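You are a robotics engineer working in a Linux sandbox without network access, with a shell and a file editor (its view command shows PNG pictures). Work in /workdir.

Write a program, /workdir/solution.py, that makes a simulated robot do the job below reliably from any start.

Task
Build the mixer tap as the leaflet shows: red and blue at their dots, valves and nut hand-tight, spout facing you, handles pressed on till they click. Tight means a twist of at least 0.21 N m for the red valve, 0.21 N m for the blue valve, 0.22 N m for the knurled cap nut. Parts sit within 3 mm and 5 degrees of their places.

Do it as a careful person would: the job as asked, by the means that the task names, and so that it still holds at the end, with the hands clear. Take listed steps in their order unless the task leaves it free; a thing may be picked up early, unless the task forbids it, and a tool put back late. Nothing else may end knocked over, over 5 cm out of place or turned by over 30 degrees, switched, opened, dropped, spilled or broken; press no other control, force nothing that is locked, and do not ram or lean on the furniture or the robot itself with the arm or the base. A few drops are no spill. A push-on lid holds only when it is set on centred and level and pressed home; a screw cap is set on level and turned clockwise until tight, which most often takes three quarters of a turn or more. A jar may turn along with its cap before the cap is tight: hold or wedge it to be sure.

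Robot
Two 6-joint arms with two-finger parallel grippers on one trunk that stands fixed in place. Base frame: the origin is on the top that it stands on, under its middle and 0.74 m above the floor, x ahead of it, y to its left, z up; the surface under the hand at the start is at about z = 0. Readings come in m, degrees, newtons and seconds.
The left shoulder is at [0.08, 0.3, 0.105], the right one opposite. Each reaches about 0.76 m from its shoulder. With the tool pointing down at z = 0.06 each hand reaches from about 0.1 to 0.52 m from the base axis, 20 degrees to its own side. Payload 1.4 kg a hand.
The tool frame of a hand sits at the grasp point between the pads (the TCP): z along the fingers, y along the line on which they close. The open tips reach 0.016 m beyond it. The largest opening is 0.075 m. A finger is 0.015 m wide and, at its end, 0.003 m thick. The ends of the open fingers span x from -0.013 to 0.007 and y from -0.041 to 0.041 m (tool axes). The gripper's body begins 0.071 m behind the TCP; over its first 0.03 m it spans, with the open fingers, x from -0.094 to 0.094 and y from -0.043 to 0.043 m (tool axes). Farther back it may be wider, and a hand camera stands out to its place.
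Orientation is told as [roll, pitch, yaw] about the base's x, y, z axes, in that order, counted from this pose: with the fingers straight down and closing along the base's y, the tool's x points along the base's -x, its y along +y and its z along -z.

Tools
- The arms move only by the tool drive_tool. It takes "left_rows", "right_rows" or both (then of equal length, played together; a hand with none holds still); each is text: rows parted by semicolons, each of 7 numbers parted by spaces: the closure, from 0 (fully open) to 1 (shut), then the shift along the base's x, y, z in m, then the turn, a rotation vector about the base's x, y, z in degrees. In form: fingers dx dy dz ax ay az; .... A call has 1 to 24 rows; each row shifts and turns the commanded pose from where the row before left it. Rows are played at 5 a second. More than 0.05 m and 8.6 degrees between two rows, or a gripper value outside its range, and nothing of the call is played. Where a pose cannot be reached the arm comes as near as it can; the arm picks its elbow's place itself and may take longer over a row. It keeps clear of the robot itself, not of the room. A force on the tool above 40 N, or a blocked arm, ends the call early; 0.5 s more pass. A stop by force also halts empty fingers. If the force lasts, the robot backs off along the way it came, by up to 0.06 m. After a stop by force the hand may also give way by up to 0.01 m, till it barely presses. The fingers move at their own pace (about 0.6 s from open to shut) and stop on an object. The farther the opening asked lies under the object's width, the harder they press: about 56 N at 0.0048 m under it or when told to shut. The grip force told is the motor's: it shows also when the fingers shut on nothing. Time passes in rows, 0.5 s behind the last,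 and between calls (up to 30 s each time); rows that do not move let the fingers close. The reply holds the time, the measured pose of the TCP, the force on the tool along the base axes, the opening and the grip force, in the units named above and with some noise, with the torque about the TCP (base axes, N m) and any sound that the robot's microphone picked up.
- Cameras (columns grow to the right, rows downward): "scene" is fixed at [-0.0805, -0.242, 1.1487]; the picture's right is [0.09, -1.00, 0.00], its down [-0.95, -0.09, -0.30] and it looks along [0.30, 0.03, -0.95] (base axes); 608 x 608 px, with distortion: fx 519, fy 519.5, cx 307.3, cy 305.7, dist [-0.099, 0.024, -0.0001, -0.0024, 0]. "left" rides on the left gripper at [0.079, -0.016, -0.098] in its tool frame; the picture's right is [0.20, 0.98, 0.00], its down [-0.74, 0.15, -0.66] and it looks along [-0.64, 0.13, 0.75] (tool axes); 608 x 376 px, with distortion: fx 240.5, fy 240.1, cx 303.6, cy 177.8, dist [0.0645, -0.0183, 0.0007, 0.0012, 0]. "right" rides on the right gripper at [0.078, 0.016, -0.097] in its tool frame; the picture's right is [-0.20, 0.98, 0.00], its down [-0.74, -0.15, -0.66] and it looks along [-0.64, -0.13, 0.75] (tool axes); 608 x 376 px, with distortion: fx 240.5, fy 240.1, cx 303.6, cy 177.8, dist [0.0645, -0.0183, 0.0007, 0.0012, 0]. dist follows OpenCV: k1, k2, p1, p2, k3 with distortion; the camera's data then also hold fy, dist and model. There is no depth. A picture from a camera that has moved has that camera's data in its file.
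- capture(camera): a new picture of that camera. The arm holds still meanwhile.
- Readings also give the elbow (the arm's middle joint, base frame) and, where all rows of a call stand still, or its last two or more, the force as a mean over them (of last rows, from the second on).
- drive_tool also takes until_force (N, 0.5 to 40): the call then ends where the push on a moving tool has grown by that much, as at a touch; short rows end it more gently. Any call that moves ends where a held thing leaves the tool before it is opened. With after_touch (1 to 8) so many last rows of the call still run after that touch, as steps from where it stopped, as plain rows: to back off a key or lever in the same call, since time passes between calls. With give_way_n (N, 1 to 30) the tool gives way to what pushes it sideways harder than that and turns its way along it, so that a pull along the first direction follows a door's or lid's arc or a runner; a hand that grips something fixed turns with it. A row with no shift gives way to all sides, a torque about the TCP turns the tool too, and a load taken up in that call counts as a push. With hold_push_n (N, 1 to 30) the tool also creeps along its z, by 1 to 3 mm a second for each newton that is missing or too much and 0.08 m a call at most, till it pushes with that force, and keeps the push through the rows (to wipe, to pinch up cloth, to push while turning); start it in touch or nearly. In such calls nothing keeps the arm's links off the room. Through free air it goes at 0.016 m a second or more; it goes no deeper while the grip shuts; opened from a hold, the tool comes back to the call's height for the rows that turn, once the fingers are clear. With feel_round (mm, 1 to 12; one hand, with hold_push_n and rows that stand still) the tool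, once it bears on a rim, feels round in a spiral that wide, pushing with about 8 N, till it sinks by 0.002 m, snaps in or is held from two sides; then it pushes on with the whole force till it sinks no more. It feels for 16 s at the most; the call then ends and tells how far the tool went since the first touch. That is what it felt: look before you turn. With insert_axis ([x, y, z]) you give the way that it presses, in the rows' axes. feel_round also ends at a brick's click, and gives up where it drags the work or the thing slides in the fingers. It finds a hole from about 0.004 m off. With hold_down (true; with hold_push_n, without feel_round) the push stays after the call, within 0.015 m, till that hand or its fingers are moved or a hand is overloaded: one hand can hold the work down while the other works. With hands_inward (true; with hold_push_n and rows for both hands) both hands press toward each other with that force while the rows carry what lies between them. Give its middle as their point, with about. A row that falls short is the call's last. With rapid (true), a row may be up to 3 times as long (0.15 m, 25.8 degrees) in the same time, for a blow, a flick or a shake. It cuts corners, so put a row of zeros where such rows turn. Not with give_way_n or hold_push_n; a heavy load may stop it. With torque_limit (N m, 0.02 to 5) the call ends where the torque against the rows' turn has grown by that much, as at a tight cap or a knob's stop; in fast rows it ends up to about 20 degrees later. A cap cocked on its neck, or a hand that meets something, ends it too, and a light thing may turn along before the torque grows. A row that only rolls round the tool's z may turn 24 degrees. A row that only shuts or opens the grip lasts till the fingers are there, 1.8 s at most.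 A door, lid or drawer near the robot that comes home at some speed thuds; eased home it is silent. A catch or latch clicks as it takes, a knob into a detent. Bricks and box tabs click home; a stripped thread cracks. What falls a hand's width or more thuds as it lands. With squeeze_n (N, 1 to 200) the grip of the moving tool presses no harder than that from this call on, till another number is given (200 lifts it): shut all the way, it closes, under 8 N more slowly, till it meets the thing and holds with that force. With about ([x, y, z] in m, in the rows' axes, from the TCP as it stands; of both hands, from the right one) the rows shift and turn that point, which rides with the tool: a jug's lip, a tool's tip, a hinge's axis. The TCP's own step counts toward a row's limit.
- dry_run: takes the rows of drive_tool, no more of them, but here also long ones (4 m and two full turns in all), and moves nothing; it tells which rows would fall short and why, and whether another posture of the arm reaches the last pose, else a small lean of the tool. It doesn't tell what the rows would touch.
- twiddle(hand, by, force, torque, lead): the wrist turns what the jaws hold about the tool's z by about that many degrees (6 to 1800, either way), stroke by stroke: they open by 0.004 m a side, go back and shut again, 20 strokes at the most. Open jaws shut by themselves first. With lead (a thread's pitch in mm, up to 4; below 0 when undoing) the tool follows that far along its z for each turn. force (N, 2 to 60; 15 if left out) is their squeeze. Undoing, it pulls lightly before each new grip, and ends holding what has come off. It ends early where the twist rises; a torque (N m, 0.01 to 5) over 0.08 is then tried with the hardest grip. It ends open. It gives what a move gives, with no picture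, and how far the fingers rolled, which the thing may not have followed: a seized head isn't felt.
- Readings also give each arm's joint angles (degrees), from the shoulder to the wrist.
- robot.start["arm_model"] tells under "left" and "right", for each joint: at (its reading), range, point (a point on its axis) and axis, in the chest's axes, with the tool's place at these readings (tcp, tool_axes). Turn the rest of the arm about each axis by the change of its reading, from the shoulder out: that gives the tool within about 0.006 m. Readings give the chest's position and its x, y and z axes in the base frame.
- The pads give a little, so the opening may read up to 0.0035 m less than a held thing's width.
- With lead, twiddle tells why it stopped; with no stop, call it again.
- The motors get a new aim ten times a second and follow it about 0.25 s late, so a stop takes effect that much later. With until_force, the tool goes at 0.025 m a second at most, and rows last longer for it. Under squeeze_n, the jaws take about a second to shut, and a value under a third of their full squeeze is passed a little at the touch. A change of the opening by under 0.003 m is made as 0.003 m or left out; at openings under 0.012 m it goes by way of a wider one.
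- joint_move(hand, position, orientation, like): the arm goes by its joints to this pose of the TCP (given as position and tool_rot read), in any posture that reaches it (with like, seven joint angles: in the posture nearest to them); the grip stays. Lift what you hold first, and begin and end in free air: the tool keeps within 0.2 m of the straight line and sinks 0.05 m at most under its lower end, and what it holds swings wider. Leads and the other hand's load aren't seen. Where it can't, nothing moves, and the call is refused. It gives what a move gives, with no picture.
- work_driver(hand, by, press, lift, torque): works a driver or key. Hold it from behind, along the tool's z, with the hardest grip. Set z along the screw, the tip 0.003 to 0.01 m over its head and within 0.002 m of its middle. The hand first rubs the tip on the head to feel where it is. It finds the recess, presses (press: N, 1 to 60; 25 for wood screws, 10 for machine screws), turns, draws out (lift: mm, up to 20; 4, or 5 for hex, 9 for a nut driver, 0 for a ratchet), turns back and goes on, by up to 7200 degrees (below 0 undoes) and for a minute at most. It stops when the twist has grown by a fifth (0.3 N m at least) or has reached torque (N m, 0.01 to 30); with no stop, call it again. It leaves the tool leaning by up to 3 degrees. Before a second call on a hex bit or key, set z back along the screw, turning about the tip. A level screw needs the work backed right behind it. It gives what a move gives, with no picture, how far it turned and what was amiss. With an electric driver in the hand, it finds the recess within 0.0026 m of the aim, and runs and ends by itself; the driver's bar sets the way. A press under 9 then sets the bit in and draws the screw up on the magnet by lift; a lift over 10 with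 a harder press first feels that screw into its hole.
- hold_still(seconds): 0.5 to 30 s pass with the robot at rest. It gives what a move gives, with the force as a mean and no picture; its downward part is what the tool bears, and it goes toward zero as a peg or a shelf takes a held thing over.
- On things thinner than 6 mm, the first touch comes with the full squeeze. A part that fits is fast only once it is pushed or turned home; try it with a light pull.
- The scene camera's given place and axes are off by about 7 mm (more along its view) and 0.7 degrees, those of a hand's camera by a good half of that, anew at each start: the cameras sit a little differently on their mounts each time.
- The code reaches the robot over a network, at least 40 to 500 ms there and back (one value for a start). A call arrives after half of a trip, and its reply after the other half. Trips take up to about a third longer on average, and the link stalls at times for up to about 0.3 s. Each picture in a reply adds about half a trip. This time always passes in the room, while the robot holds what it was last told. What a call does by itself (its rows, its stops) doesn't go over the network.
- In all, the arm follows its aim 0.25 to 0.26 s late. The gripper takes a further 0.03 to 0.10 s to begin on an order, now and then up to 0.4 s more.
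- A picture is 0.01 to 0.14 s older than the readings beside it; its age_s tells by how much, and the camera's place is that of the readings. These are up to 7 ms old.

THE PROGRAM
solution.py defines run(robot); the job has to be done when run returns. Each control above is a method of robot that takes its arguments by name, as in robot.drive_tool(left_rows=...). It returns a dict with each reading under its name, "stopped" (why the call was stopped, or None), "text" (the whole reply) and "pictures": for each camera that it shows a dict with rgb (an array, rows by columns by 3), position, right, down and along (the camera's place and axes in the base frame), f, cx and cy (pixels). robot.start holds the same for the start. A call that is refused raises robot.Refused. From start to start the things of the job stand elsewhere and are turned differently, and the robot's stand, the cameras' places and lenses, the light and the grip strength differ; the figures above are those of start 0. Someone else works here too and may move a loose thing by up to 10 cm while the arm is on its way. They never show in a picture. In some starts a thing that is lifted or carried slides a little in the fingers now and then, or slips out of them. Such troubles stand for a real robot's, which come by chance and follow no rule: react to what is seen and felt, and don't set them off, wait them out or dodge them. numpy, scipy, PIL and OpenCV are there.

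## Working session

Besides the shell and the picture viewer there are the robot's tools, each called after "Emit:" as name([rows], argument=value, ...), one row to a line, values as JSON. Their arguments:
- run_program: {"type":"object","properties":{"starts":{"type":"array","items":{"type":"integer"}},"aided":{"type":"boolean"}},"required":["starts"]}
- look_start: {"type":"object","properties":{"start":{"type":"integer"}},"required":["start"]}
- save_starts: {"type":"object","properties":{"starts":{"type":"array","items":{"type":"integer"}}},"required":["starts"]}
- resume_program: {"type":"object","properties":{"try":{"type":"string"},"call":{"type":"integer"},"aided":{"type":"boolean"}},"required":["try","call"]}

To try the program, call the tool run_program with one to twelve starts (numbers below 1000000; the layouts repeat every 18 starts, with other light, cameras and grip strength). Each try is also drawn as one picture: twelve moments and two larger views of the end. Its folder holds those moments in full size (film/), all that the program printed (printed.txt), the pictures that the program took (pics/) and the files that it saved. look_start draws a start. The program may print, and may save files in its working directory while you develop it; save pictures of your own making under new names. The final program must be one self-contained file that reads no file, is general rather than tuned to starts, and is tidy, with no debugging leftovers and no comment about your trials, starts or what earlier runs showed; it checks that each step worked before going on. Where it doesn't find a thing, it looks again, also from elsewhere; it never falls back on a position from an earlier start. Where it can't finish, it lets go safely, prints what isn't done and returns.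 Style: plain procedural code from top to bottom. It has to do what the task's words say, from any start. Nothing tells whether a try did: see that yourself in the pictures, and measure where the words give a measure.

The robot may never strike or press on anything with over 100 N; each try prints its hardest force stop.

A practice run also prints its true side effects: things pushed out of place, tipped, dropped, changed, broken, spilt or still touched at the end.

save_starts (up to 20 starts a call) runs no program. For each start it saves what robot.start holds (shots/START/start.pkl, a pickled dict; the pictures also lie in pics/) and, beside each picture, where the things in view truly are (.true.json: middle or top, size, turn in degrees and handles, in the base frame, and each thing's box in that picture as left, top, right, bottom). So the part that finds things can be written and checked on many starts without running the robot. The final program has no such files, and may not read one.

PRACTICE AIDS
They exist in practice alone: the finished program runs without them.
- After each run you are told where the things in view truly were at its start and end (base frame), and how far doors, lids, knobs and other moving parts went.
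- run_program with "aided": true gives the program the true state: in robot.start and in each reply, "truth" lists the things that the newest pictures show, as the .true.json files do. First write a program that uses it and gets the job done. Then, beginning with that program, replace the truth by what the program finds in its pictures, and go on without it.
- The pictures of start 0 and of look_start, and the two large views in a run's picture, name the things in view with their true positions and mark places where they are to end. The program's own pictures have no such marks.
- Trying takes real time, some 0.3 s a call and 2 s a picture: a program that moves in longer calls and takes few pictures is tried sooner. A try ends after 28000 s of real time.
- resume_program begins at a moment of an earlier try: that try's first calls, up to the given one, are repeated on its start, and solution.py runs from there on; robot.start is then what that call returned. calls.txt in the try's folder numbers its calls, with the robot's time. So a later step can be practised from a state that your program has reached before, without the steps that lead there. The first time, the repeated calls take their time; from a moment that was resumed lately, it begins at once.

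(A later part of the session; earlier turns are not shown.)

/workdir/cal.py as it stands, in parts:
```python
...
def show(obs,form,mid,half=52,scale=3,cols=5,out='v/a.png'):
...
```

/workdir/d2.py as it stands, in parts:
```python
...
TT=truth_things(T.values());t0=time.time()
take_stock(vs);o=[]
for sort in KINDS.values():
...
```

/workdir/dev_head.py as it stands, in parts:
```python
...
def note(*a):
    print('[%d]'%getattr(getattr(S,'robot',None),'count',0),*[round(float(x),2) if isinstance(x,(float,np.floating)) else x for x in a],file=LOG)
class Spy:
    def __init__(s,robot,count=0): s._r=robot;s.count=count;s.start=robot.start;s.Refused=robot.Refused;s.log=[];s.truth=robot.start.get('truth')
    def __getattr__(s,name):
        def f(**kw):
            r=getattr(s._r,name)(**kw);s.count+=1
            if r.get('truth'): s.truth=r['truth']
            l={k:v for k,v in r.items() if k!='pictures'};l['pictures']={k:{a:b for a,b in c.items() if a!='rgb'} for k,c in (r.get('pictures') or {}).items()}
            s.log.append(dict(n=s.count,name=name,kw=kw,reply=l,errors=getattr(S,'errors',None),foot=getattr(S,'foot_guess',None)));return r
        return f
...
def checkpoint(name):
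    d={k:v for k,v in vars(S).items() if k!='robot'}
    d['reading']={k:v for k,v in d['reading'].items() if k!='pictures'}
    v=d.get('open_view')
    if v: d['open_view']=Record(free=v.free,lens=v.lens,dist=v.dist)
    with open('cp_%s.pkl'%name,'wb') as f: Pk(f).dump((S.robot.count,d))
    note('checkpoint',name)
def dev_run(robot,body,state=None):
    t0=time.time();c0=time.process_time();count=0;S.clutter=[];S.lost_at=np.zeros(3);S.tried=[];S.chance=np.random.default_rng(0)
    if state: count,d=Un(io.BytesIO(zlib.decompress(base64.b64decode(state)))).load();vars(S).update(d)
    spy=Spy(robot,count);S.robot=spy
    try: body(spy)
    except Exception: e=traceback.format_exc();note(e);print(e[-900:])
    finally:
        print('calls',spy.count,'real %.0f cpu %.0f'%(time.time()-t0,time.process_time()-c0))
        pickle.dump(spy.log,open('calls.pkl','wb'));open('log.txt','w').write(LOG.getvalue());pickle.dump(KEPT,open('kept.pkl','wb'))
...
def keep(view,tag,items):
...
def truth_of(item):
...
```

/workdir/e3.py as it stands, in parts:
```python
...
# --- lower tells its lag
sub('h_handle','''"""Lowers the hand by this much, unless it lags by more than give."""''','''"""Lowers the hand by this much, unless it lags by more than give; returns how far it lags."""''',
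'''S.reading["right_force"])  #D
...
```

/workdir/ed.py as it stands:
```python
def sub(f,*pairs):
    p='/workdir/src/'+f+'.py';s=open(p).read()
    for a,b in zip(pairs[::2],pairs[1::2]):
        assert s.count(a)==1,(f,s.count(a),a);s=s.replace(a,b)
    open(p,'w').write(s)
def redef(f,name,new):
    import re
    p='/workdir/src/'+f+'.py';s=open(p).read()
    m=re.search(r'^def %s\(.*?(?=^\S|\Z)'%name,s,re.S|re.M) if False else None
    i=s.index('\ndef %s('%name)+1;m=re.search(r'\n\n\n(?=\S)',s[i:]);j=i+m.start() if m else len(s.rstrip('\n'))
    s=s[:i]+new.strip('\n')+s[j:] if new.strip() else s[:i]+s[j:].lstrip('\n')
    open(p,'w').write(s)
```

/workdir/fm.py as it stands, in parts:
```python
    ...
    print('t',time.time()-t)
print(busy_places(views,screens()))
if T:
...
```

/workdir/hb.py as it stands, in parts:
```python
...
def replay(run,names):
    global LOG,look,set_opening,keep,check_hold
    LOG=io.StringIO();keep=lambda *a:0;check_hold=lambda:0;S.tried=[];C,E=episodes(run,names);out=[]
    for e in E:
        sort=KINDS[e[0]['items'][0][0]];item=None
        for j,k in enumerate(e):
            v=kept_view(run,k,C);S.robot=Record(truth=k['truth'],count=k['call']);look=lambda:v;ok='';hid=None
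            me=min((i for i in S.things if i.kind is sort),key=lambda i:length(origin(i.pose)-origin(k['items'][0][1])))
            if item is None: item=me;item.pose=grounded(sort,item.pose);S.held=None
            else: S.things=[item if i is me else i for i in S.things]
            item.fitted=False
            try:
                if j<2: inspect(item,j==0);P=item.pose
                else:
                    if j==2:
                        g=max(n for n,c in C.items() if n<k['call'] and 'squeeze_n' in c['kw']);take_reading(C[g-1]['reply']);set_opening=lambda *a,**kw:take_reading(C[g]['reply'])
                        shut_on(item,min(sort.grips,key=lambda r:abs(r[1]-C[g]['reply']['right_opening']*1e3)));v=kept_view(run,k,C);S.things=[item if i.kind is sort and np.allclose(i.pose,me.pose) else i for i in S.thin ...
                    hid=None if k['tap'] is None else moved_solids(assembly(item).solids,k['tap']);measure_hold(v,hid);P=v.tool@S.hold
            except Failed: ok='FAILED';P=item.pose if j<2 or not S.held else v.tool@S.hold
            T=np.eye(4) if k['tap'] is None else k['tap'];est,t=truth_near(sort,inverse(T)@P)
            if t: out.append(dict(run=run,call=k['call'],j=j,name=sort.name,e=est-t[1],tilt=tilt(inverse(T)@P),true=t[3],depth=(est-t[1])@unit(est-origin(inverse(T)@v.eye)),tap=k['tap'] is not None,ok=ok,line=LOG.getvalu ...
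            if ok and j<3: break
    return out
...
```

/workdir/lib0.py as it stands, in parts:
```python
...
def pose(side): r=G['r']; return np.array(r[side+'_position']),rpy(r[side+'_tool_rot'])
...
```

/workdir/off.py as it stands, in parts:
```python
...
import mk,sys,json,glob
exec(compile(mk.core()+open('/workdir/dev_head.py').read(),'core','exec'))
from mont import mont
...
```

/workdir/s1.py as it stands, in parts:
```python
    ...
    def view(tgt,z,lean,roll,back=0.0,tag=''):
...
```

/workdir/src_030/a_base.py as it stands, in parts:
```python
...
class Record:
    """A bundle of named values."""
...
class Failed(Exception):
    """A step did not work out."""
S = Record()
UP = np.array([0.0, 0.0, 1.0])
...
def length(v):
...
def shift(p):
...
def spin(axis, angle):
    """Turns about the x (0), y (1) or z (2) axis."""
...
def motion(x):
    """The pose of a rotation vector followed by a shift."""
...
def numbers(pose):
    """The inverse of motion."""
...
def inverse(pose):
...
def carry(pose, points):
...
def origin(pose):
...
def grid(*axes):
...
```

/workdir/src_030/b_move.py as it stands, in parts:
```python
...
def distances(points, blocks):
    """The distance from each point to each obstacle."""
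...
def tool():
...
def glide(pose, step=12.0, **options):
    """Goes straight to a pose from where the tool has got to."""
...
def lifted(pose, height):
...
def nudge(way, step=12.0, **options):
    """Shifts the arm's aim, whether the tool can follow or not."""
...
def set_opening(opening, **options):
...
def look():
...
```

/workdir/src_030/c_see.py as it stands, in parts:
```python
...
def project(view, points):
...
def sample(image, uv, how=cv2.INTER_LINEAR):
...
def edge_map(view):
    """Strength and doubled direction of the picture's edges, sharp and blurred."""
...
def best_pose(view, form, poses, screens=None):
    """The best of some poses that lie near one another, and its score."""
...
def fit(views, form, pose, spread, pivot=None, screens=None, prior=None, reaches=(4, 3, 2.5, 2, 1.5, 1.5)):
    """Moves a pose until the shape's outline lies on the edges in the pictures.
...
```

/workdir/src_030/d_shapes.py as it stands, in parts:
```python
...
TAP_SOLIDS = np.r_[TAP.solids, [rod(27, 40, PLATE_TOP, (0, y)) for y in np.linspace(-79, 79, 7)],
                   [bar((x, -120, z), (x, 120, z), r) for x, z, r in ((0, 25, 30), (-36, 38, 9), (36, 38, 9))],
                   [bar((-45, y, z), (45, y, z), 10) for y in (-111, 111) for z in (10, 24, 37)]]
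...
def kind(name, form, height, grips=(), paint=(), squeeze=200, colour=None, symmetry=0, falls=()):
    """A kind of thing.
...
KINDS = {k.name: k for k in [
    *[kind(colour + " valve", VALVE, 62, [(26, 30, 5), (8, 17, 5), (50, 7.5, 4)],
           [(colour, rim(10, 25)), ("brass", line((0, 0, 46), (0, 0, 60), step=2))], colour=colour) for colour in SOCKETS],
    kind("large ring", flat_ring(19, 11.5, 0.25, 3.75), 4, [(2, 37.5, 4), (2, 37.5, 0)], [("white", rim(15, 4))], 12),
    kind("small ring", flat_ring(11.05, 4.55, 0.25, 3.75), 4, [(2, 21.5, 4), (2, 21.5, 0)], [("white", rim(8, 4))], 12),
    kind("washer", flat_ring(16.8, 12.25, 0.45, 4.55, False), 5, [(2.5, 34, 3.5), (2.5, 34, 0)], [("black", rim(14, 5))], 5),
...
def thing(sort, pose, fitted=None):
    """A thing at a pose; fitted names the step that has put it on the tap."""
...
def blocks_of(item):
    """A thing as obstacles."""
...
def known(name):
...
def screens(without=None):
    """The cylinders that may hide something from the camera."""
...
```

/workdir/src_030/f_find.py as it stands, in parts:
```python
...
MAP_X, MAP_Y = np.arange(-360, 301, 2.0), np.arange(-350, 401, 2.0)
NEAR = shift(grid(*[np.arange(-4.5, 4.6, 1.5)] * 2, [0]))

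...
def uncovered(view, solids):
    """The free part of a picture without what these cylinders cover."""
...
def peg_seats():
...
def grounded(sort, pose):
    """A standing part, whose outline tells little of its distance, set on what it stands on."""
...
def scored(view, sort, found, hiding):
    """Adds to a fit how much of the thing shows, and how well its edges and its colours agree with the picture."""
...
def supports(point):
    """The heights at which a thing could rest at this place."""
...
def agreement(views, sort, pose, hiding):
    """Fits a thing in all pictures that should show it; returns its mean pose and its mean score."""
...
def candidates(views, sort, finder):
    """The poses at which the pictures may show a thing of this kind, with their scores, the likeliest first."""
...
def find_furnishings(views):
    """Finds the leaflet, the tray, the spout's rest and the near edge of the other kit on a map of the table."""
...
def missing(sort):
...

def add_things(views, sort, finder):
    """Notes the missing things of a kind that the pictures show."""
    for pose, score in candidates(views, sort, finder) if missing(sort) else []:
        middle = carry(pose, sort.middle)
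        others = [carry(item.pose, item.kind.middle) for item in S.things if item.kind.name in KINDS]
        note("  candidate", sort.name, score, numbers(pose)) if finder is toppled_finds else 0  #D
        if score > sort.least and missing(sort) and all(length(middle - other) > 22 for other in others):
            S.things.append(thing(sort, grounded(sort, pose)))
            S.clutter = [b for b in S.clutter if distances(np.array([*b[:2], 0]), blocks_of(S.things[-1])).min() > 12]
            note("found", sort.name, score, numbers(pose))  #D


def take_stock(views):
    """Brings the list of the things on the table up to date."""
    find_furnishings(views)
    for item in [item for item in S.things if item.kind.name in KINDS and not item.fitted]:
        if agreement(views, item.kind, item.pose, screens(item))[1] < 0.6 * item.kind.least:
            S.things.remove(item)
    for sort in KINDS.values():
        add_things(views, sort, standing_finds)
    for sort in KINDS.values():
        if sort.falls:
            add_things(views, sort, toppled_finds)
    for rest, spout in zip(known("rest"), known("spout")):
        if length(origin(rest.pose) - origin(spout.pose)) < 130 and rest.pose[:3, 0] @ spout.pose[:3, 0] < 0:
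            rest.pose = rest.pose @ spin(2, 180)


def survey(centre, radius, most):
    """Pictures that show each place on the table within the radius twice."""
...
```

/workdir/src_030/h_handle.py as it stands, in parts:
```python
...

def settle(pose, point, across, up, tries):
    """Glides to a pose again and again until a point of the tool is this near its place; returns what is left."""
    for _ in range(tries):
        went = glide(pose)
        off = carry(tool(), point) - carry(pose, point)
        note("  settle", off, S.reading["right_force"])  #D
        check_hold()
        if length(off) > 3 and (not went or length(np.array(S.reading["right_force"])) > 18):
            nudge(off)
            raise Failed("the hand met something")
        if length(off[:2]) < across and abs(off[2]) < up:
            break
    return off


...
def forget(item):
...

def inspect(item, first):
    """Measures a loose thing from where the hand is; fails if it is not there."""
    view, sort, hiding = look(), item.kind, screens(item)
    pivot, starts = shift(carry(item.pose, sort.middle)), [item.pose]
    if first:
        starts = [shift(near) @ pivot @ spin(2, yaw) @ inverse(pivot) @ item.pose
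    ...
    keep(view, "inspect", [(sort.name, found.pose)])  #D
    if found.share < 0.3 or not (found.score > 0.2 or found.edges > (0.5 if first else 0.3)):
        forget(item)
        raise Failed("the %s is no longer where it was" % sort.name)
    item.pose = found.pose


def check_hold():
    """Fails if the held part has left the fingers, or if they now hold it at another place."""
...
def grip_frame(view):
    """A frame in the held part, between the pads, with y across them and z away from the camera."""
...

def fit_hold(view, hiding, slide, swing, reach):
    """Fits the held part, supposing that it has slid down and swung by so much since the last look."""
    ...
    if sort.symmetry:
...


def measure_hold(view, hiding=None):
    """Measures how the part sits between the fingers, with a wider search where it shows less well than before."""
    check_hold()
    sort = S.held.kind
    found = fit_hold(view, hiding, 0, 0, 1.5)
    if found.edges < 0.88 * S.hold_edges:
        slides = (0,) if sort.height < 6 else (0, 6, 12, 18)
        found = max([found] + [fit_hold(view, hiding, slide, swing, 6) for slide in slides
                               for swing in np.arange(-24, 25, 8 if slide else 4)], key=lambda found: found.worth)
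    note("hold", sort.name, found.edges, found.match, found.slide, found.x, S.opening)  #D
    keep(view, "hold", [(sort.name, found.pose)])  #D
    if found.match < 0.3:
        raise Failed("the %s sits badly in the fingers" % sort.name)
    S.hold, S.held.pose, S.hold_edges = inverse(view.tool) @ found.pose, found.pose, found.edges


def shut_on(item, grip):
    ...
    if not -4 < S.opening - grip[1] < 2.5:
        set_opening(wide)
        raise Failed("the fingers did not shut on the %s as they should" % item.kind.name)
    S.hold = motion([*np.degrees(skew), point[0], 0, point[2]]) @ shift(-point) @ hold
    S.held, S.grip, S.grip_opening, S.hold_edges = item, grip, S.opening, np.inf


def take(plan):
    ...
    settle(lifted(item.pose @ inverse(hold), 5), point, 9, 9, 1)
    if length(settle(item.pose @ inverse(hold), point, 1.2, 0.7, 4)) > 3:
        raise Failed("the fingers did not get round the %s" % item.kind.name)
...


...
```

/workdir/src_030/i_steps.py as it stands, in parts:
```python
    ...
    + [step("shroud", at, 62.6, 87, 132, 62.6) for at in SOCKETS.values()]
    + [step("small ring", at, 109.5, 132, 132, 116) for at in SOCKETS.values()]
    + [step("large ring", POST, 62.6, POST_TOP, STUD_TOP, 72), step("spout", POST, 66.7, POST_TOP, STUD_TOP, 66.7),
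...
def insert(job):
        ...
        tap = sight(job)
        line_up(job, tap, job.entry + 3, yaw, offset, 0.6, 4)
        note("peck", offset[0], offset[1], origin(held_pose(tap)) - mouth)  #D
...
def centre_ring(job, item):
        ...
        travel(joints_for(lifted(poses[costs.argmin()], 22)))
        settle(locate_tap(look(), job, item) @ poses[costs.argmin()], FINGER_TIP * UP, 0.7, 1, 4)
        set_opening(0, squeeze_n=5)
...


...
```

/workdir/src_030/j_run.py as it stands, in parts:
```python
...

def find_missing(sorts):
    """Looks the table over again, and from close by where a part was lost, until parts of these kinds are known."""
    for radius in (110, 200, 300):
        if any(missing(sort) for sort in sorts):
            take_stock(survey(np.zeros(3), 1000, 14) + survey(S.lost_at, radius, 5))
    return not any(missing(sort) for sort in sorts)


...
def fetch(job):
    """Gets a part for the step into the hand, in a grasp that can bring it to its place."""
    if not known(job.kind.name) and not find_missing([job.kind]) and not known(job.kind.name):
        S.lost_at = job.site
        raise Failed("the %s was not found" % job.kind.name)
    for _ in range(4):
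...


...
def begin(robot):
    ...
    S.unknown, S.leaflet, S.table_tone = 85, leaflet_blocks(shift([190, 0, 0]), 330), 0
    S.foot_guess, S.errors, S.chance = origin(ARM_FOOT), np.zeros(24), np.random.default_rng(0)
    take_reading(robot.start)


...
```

View /workdir/v/a.png

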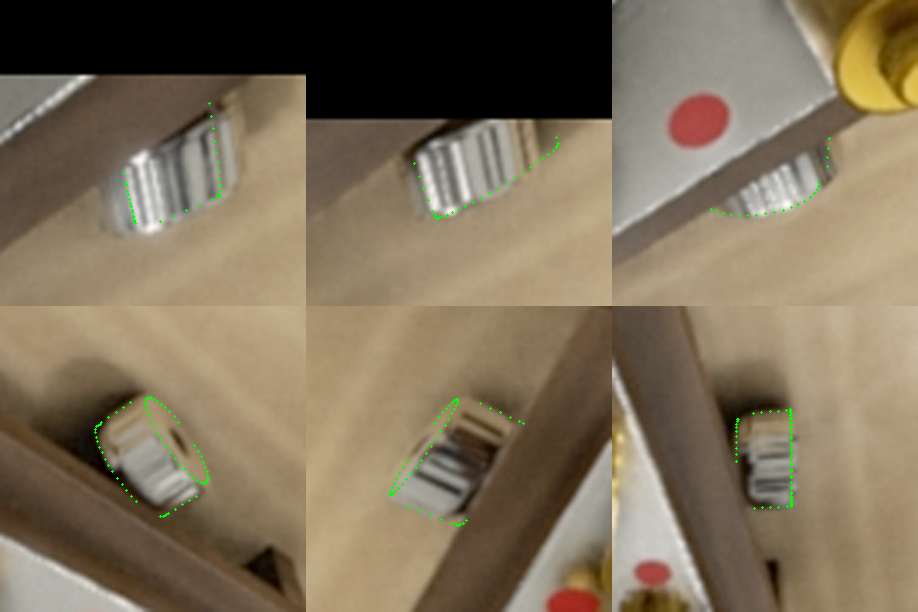

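```bash
cd /workdir && cat > e6.py <<'E'
from ed import *
redef('h_handle','settle','''def settle(pose, point, across, up, tries):
    """Glides to a pose again and again until a point of the tool is about this near its place; returns what is left."""
    for slack in 1 + 0.3 * np.arange(tries):
        went = glide(pose)
        off = carry(tool(), point) - carry(pose, point)
        note("  settle", off, S.reading["right_force"])  #D
        check_hold()
        if length(off) > 3 and (not went or length(np.array(S.reading["right_force"])) > 18):
            nudge(off)
            raise Failed("the hand met something")
        if length(off[:2]) < across * slack**0.5 and abs(off[2]) < up * slack:
            break
    return off
''')
sub('h_handle','point, 1.2, 0.7, 4)) > 3','point, 1.2, 0.7, 9)) > 3')
sub('i_steps','yaw, offset, 0.6, 4)','yaw, offset, 0.6, 6)','FINGER_TIP * UP, 0.7, 1, 4)','FINGER_TIP * UP, 0.7, 1, 7)','109.5, 132, 132, 116)','109.5, 132, 132, 118)')
sub('d_shapes','[(2, 21.5, 4), (2, 21.5, 0)]','[(2, 21.5, 5.5), (2, 21.5, 0)]')
redef('h_handle','fit_hold','''def fit_hold(view, hiding, slide, swing, bank, reach):
    """Fits the held part, supposing that it has slid down, swung and banked by so much since the last look."""
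    sort = S.held.kind
    wobble = 5 if sort.height < 6 else 1.5
    spread = np.array([wobble, 8, wobble, 3, 0.4, 1.5])
    last, pivot = lifted(view.tool @ S.hold, -slide), grip_frame(view)
    start = pivot @ motion([0, swing, bank, 0, 0, 0]) @ inverse(pivot) @ last
    if sort.symmetry:
        start, _ = best_pose(view, sort.form, start @ spin(2, np.arange(-16, 16.1, 0.5)), hiding)
    slips = pivot @ shift(grid(np.arange(-reach, reach + 0.1, 0.75), (-0.6, 0, 0.6), (-reach / 2, 0, reach / 2)))
    start, _ = best_pose(view, sort.form, slips @ inverse(pivot) @ start, hiding)
    found = scored(view, sort, fit([view], sort.form, start, spread, pivot, hiding, last, (2.5, 2, 1.5, 1.5)), hiding)
    edge_on = sort.height < 6 and abs(found.pose[:3, 2] @ pivot[:3, 2]) < 0.14
    found.worth = 2 * found.evidence - 3 * length(found.x / spread) - 0.6 * slide - 99 * edge_on
    found.slide = slide  #D
    return found
''')
redef('h_handle','measure_hold','''def measure_hold(view, hiding=None):
    """Measures how the part sits between the fingers, with a wider search where it shows less well than before."""
    check_hold()
    sort = S.held.kind
    found = fit_hold(view, hiding, 0, 0, 0, 1.5)
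    if found.edges < 0.88 * S.hold_edges:
        slips = np.r_[grid([0], np.arange(-24, 25, 4), [0]),
                      grid([0], np.arange(-16, 17, 8), (-15, 15)) if sort.height < 6 else grid((6, 12, 18), np.arange(-24, 25, 8), [0])]
        found = max([found] + [fit_hold(view, hiding, *slip, 6) for slip in slips], key=lambda found: found.worth)
    S.hold, S.held.pose, S.hold_edges = inverse(view.tool) @ found.pose, found.pose, found.edges
    note("hold", sort.name, found.edges, found.match, found.slide, found.x, S.opening, "bank", np.degrees(S.hold[1, 2]))  #D
    keep(view, "hold", [(sort.name, found.pose)])  #D
    if found.match < 0.3 or (sort.height < 6 and abs(S.hold[1, 2]) > 0.17):
        raise Failed("the %s sits badly in the fingers" % sort.name)
''')
E
python e6.py; export OMP_NUM_THREADS=1; python hb.py 027,030 'ring,washer' 3.5 2>&1 | cut -c1-200
```

```text
washer     look2 n 37 xy med 1.4 p90 2.2 max 2.5 | z -0.1 sd 5.8 | depth 0.3 sd 4.9 | tilt sd 0.1 | failed 0
washer     attap n 125 xy med 0.9 p90 2.4 max 3.5 | z -0.5 sd 1.1 | depth 1.0 sd 1.4 | tilt sd 1.8 | failed 0
small ring look2 n 39 xy med 1.4 p90 2.5 max 3.1 | z -0.4 sd 0.8 | depth 0.9 sd 0.7 | tilt sd 0.0 | failed 0
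small ring attap n 143 xy med 1.4 p90 2.7 max 4.2 | z -0.6 sd 0.9 | depth 1.5 sd 1.5 | tilt sd 1.5 | failed 6
large ring look2 n 34 xy med 1.1 p90 2.2 max 2.6 | z -0.5 sd 1.4 | depth 0.5 sd 0.6 | tilt sd 0.0 | failed 0
large ring attap n 104 xy med 1.0 p90 1.7 max 2.3 | z -0.4 sd 0.7 | depth 1.1 sd 0.8 | tilt sd 0.6 | failed 0
19 535 6 small ring [ 4.2  0.8 -3.7] 5/5  0.67 0.9 0 [-0.08 -1.27 0.16 -0.04 0.04 0.29] 21.3 bank -7.67 
19 544 7 small ring [ 3.6  0.5 -3.7] 9/7  0.72 0.94 0 [-0.04 -5.79 0.42 -0.06 0.01 0.09] 21.3 bank -7.96 
34 630 10 small ring [ 3.8  0.8 -1.1] 16/16  0.76 1.0 0 [-0.09 0.07 0.25 0. -0.02 0.06] 20.0 bank -0.92 
38 442 3 small ring [ 1.6 -0.  -0.8] 11/15  0.57 0.84 0 [-1.27 1.08 1.53 -0.02 -0. -0.21] 20.7 bank -11.33 FAILED
38 445 4 small ring [ 1.2 -0.  -1.3] 13/14  0.57 0.83 0 [-1.7 -1.05 2.39 0.15 -0.09 -0.33] 20.7 bank -14.18 FAILED
39 99 4 washer [ 0.9 -0.  -4.1] 14/2  0.66 0.7 0.0 [ -0.7 -14.84 0.61 2.49 0.21 -0.09] 32.8 bank -0.08 
39 104 5 washer [ 0.9  1.5 -3.6] 12/3  0.68 0.77 0 [ 2.41 1.65 -1.73 -0.45 0.64 0.95] 32.8 bank 2.89 
47 605 3 small ring [-1.8 -0.3  1.7] 10/21  0.48 0.71 0.0 [-1.11 -2.2 2.55 -1.94 -0.4 -0.56] 20.3 bank -8.56 
47 608 4 small ring [-0.9 -0.5  0.4] 15/21  0.6 0.75 0 [-3.06 2.59 6.19 0.8 0.03 0.06] 20.3 bank -15.31 FAILED
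54 169 4 washer [-0.2  0.1  0.5] 3/9  0.8 0.84 0 [-0.25 -3.77 0.2 -0.56 0.07 -1.36] 33.4 bank -0.44 
```

View /workdir/v/a.png

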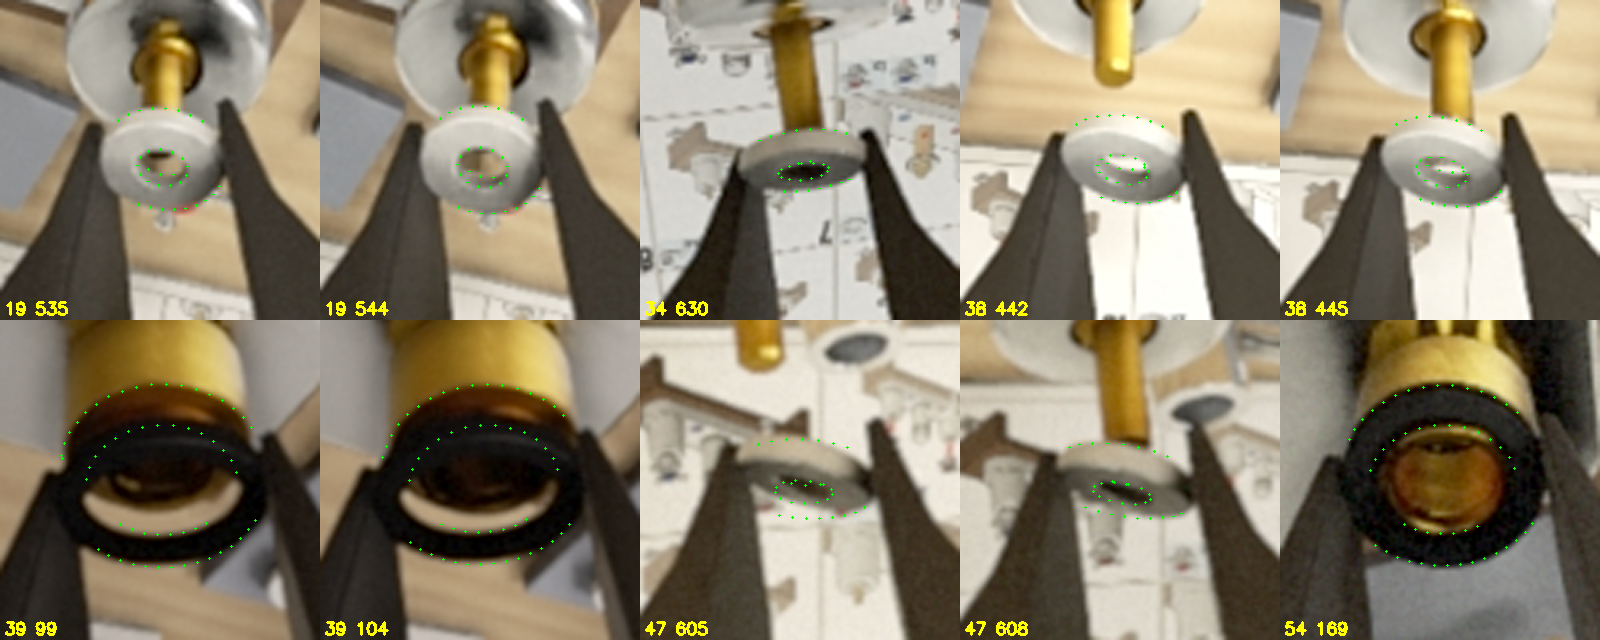

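```bash
cd /workdir && cat > e7.py <<'E'
from ed import *
redef('f_find','busy_places','''def busy_map(views, hiding):
    """How many edges that no known thing explains the pictures show over each place on the table."""
    total, count = np.zeros(len(PLACES)), np.ones(len(PLACES))
    for view in views:
        free, uv = uncovered(view, hiding), project(view, PLACES)
        seen = (sample(free, uv, cv2.INTER_NEAREST) > 0) & (length(PLACES - origin(view.eye)) < 380)
        total += sample(cv2.GaussianBlur(length(edge_map(view)) * free, (0, 0), 4), uv) * seen
        count += seen
    return cv2.GaussianBlur((total / count).reshape(len(MAP_X[::2]), -1), (0, 0), 2)


def busy_places(views, hiding):
    """The places where something unknown shows that was not there at first."""
    busy = busy_map(views, hiding) - 0.7 * S.first_busy
    peaks = np.flatnonzero((busy == cv2.dilate(busy, np.ones((11, 11)))) & (busy > 0.025))
    return [place for place in PLACES[peaks[np.argsort(-busy.ravel()[peaks])]] if supports(place)][:7]
''')
sub('f_find','''NEAR = shift(''','''PLACES = grid(MAP_X[::2], MAP_Y[::2], [20])
NEAR = shift(''')
redef('f_find','add_things','''def is_decoy(sort, pose, score):
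    """Whether what looks like a part is an empty holder on the tray, or something else that was there at first."""
    middle = carry(pose, sort.middle)
    if sort.falls and sort.symmetry != 1 and any(length((middle - seat)[:2]) < 18 for seat in peg_seats()):
        return True
    return (all(length(middle - place) > 35 for place in S.first_places)
            and agreement(S.first_views, sort, pose, TAP_SOLIDS)[1] > 0.7 * score)


def doubts(sort, pose):
    """How often a part of this kind has been reached for in vain at this place."""
    return sum(name == sort.name and length(place - carry(pose, sort.middle)) < 15 for name, place in S.in_vain)


def add_things(views, sort, finders, least):
    """Notes the missing things of a kind that the pictures show."""
    found = [pair for finder in finders if missing(sort) for pair in candidates(views, sort, finder)]
    for pose, score in sorted(found, key=lambda pair: -pair[1] * 0.75 ** doubts(sort, pair[0])):
        others = [carry(item.pose, item.kind.middle) for item in S.things if item.kind.name in KINDS]
        alone = all(length(carry(pose, sort.middle) - other) > 22 for other in others)
        note("  candidate", sort.name, score, alone, numbers(pose)) if len(finders) > 1 and missing(sort) else 0  #D
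        if (missing(sort) and alone and score * 0.75 ** doubts(sort, pose) > least
                and not is_decoy(sort, pose, score)):
            S.things.append(thing(sort, grounded(sort, pose), score=score))
            S.clutter = [b for b in S.clutter if distances(np.array([*b[:2], 0]), blocks_of(S.things[-1])).min() > 12]
            note("found", sort.name, score, numbers(pose))  #D
            truth_of(S.things[-1]) if len(S.first_places) else 0  #D
''')
redef('f_find','take_stock','''def take_stock(views, strictness):
    """Brings the list of the things on the table up to date."""
    find_furnishings(views)
    for item in [item for item in S.things if item.kind.name in KINDS and not item.fitted]:
        if agreement(views, item.kind, item.pose, screens(item))[1] < 0.6 * min(item.kind.least, item.score):
            S.things.remove(item)
    for sort in KINDS.values():
        add_things(views, sort, [standing_finds], sort.least)
    for sort in KINDS.values():
        add_things(views, sort, [standing_finds] + [toppled_finds] * bool(sort.falls), strictness * sort.least)
    for rest, spout in zip(known("rest"), known("spout")):
        if length(origin(rest.pose) - origin(spout.pose)) < 130 and rest.pose[:3, 0] @ spout.pose[:3, 0] < 0:
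            rest.pose = rest.pose @ spin(2, 180)
    if not S.first_views and not any(missing(sort) for sort in KINDS.values()):
        S.first_views, S.first_busy = views, busy_map(views, screens())
        S.first_places = [carry(item.pose, item.kind.middle) for item in S.things if item.kind.name in KINDS]
''')
redef('d_shapes','thing','''def thing(sort, pose, fitted=None, score=1.0):
    """A thing at a pose; fitted names the step that has put it on the tap, score tells how well it showed."""
    return Record(kind=sort, pose=pose, fitted=fitted, score=score)
''')
sub('h_handle','''    if found.share < 0.3 or not (found.score > 0.2 or found.edges > (0.5 if first else 0.3)):
        forget(item)
''','''    if found.share < 0.3 or not (found.score > min(0.2, 0.55 * item.score) or found.edges > (0.5 if first else 0.3)):
        doubt(item)
        forget(item)
''','''def inspect(''','''def doubt(item):
    S.in_vain.append((item.kind.name, carry(item.pose, item.kind.middle)))


def inspect(''','''        set_opening(wide)
''','''        set_opening(wide)
        doubt(item)
        if doubts(item.kind, item.pose) > 1:
            forget(item)
''')
redef('j_run','find_missing','''def find_missing(sorts):
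    """Looks the table over again, and from close by where a part was lost, until parts of these kinds are known."""
    for radius, strictness in ((110, 1), (200, 0.8), (300, 0.65)):
        if any(missing(sort) for sort in sorts):
            take_stock(survey(np.zeros(3), 1000, 14) + survey(S.lost_at, radius, 5), strictness)
''')
sub('j_run','''    if not known(job.kind.name) and not find_missing([job.kind]) and not known(job.kind.name):
        S.lost_at = job.site
''','''    if not known(job.kind.name):
        S.lost_at, S.in_vain = job.site, []
''','take_stock(views)\n','take_stock(views, 1)\n','''    S.foot_guess, S.errors, S.chance''','''    S.first_views, S.first_places, S.first_busy, S.in_vain = [], [], 0, []
    S.foot_guess, S.errors, S.chance''')
E
python e7.py; grep -n "find_missing" src/*.py; python - <<'E'
s=open('/workdir/dev_head.py').read()
s=s.replace("d={k:v for k,v in vars(S).items() if k!='robot'}","d={k:v for k,v in vars(S).items() if k not in ('robot','first_views')}")
s=s.replace("S.clutter=[];S.lost_at=np.zeros(3);S.tried=[];S.chance=np.random.default_rng(0)\n","S.clutter=[];S.lost_at=np.zeros(3);S.tried=[];S.chance=np.random.default_rng(0);S.first_views=[];S.first_places=[];S.first_busy=0;S.in_vain=[]\n")
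s=s.replace("class Spy:","Record.score=1.0;S.first_views=[];S.first_places=[];S.first_busy=0;S.in_vain=[]\nclass Spy:")
open('/workdir/dev_head.py','w').write(s)
E
sed -i 's/^take_stock(vs);/take_stock(vs,1);/' d2.py
```

```text
src/j_run.py:8:def find_missing(sorts):
src/j_run.py:17:    find_missing(KINDS.values())
src/j_run.py:60:        find_missing(KINDS.values())
```

```bash
cd /workdir; ls; wc -l src/*; ls runs | tail -30
```

```text
ba.py
body.pkl
cal.py
cam.py
d1.py
d2.py
dev_head.py
dev_truth.py
e1.py
e2.py
e3.py
e4.py
e5.py
e6.py
e7.py
ed.py
errfit.py
fb.py
fd.py
ffit.py
ffit2.py
ffit3.py
ffit4.py
fm.py
g1.py
g2.py
g3.py
g4.py
g5.py
g6.py
g7.py
g8.py
g9.py
gfit.py
hb.py
kin.py
lg.py
lib0.py
mk.py
mont.py
mv.py
off.py
p1.py
pics
pk.py
rg.py
runall.sh
runs
s1.py
s2.py
shots
sl.py
sol_027.py
solution.py
src
src_025
src_027
src_030
st.py
start0
t.py
t0.py
t1.py
t10.py
t11.py
t12.py
t2.py
t3.py
t4.py
t5.py
t6.py
t7.py
t8.py
t9.py
truepose.py
v
x.py
   193 src/a_base.py
   217 src/b_move.py
   237 src/c_see.py
   149 src/d_shapes.py
   192 src/e_calib.py
   346 src/f_find.py
   152 src/g_plan.py
   213 src/h_handle.py
   337 src/i_steps.py
   144 src/j_run.py
  2180 total
025_start22
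025_start23
025_start24
025_start26
025_start27
025_start28
025_start29
025_start30
025_start31
027_start19
027_start25
027_start32
027_start33
027_start34
027_start35
027_start38
027_start39
028_start3
029_start39
030_start40
030_start41
030_start42
030_start44
030_start45
030_start46
030_start47
030_start48
030_start49
030_start54
LAY
```

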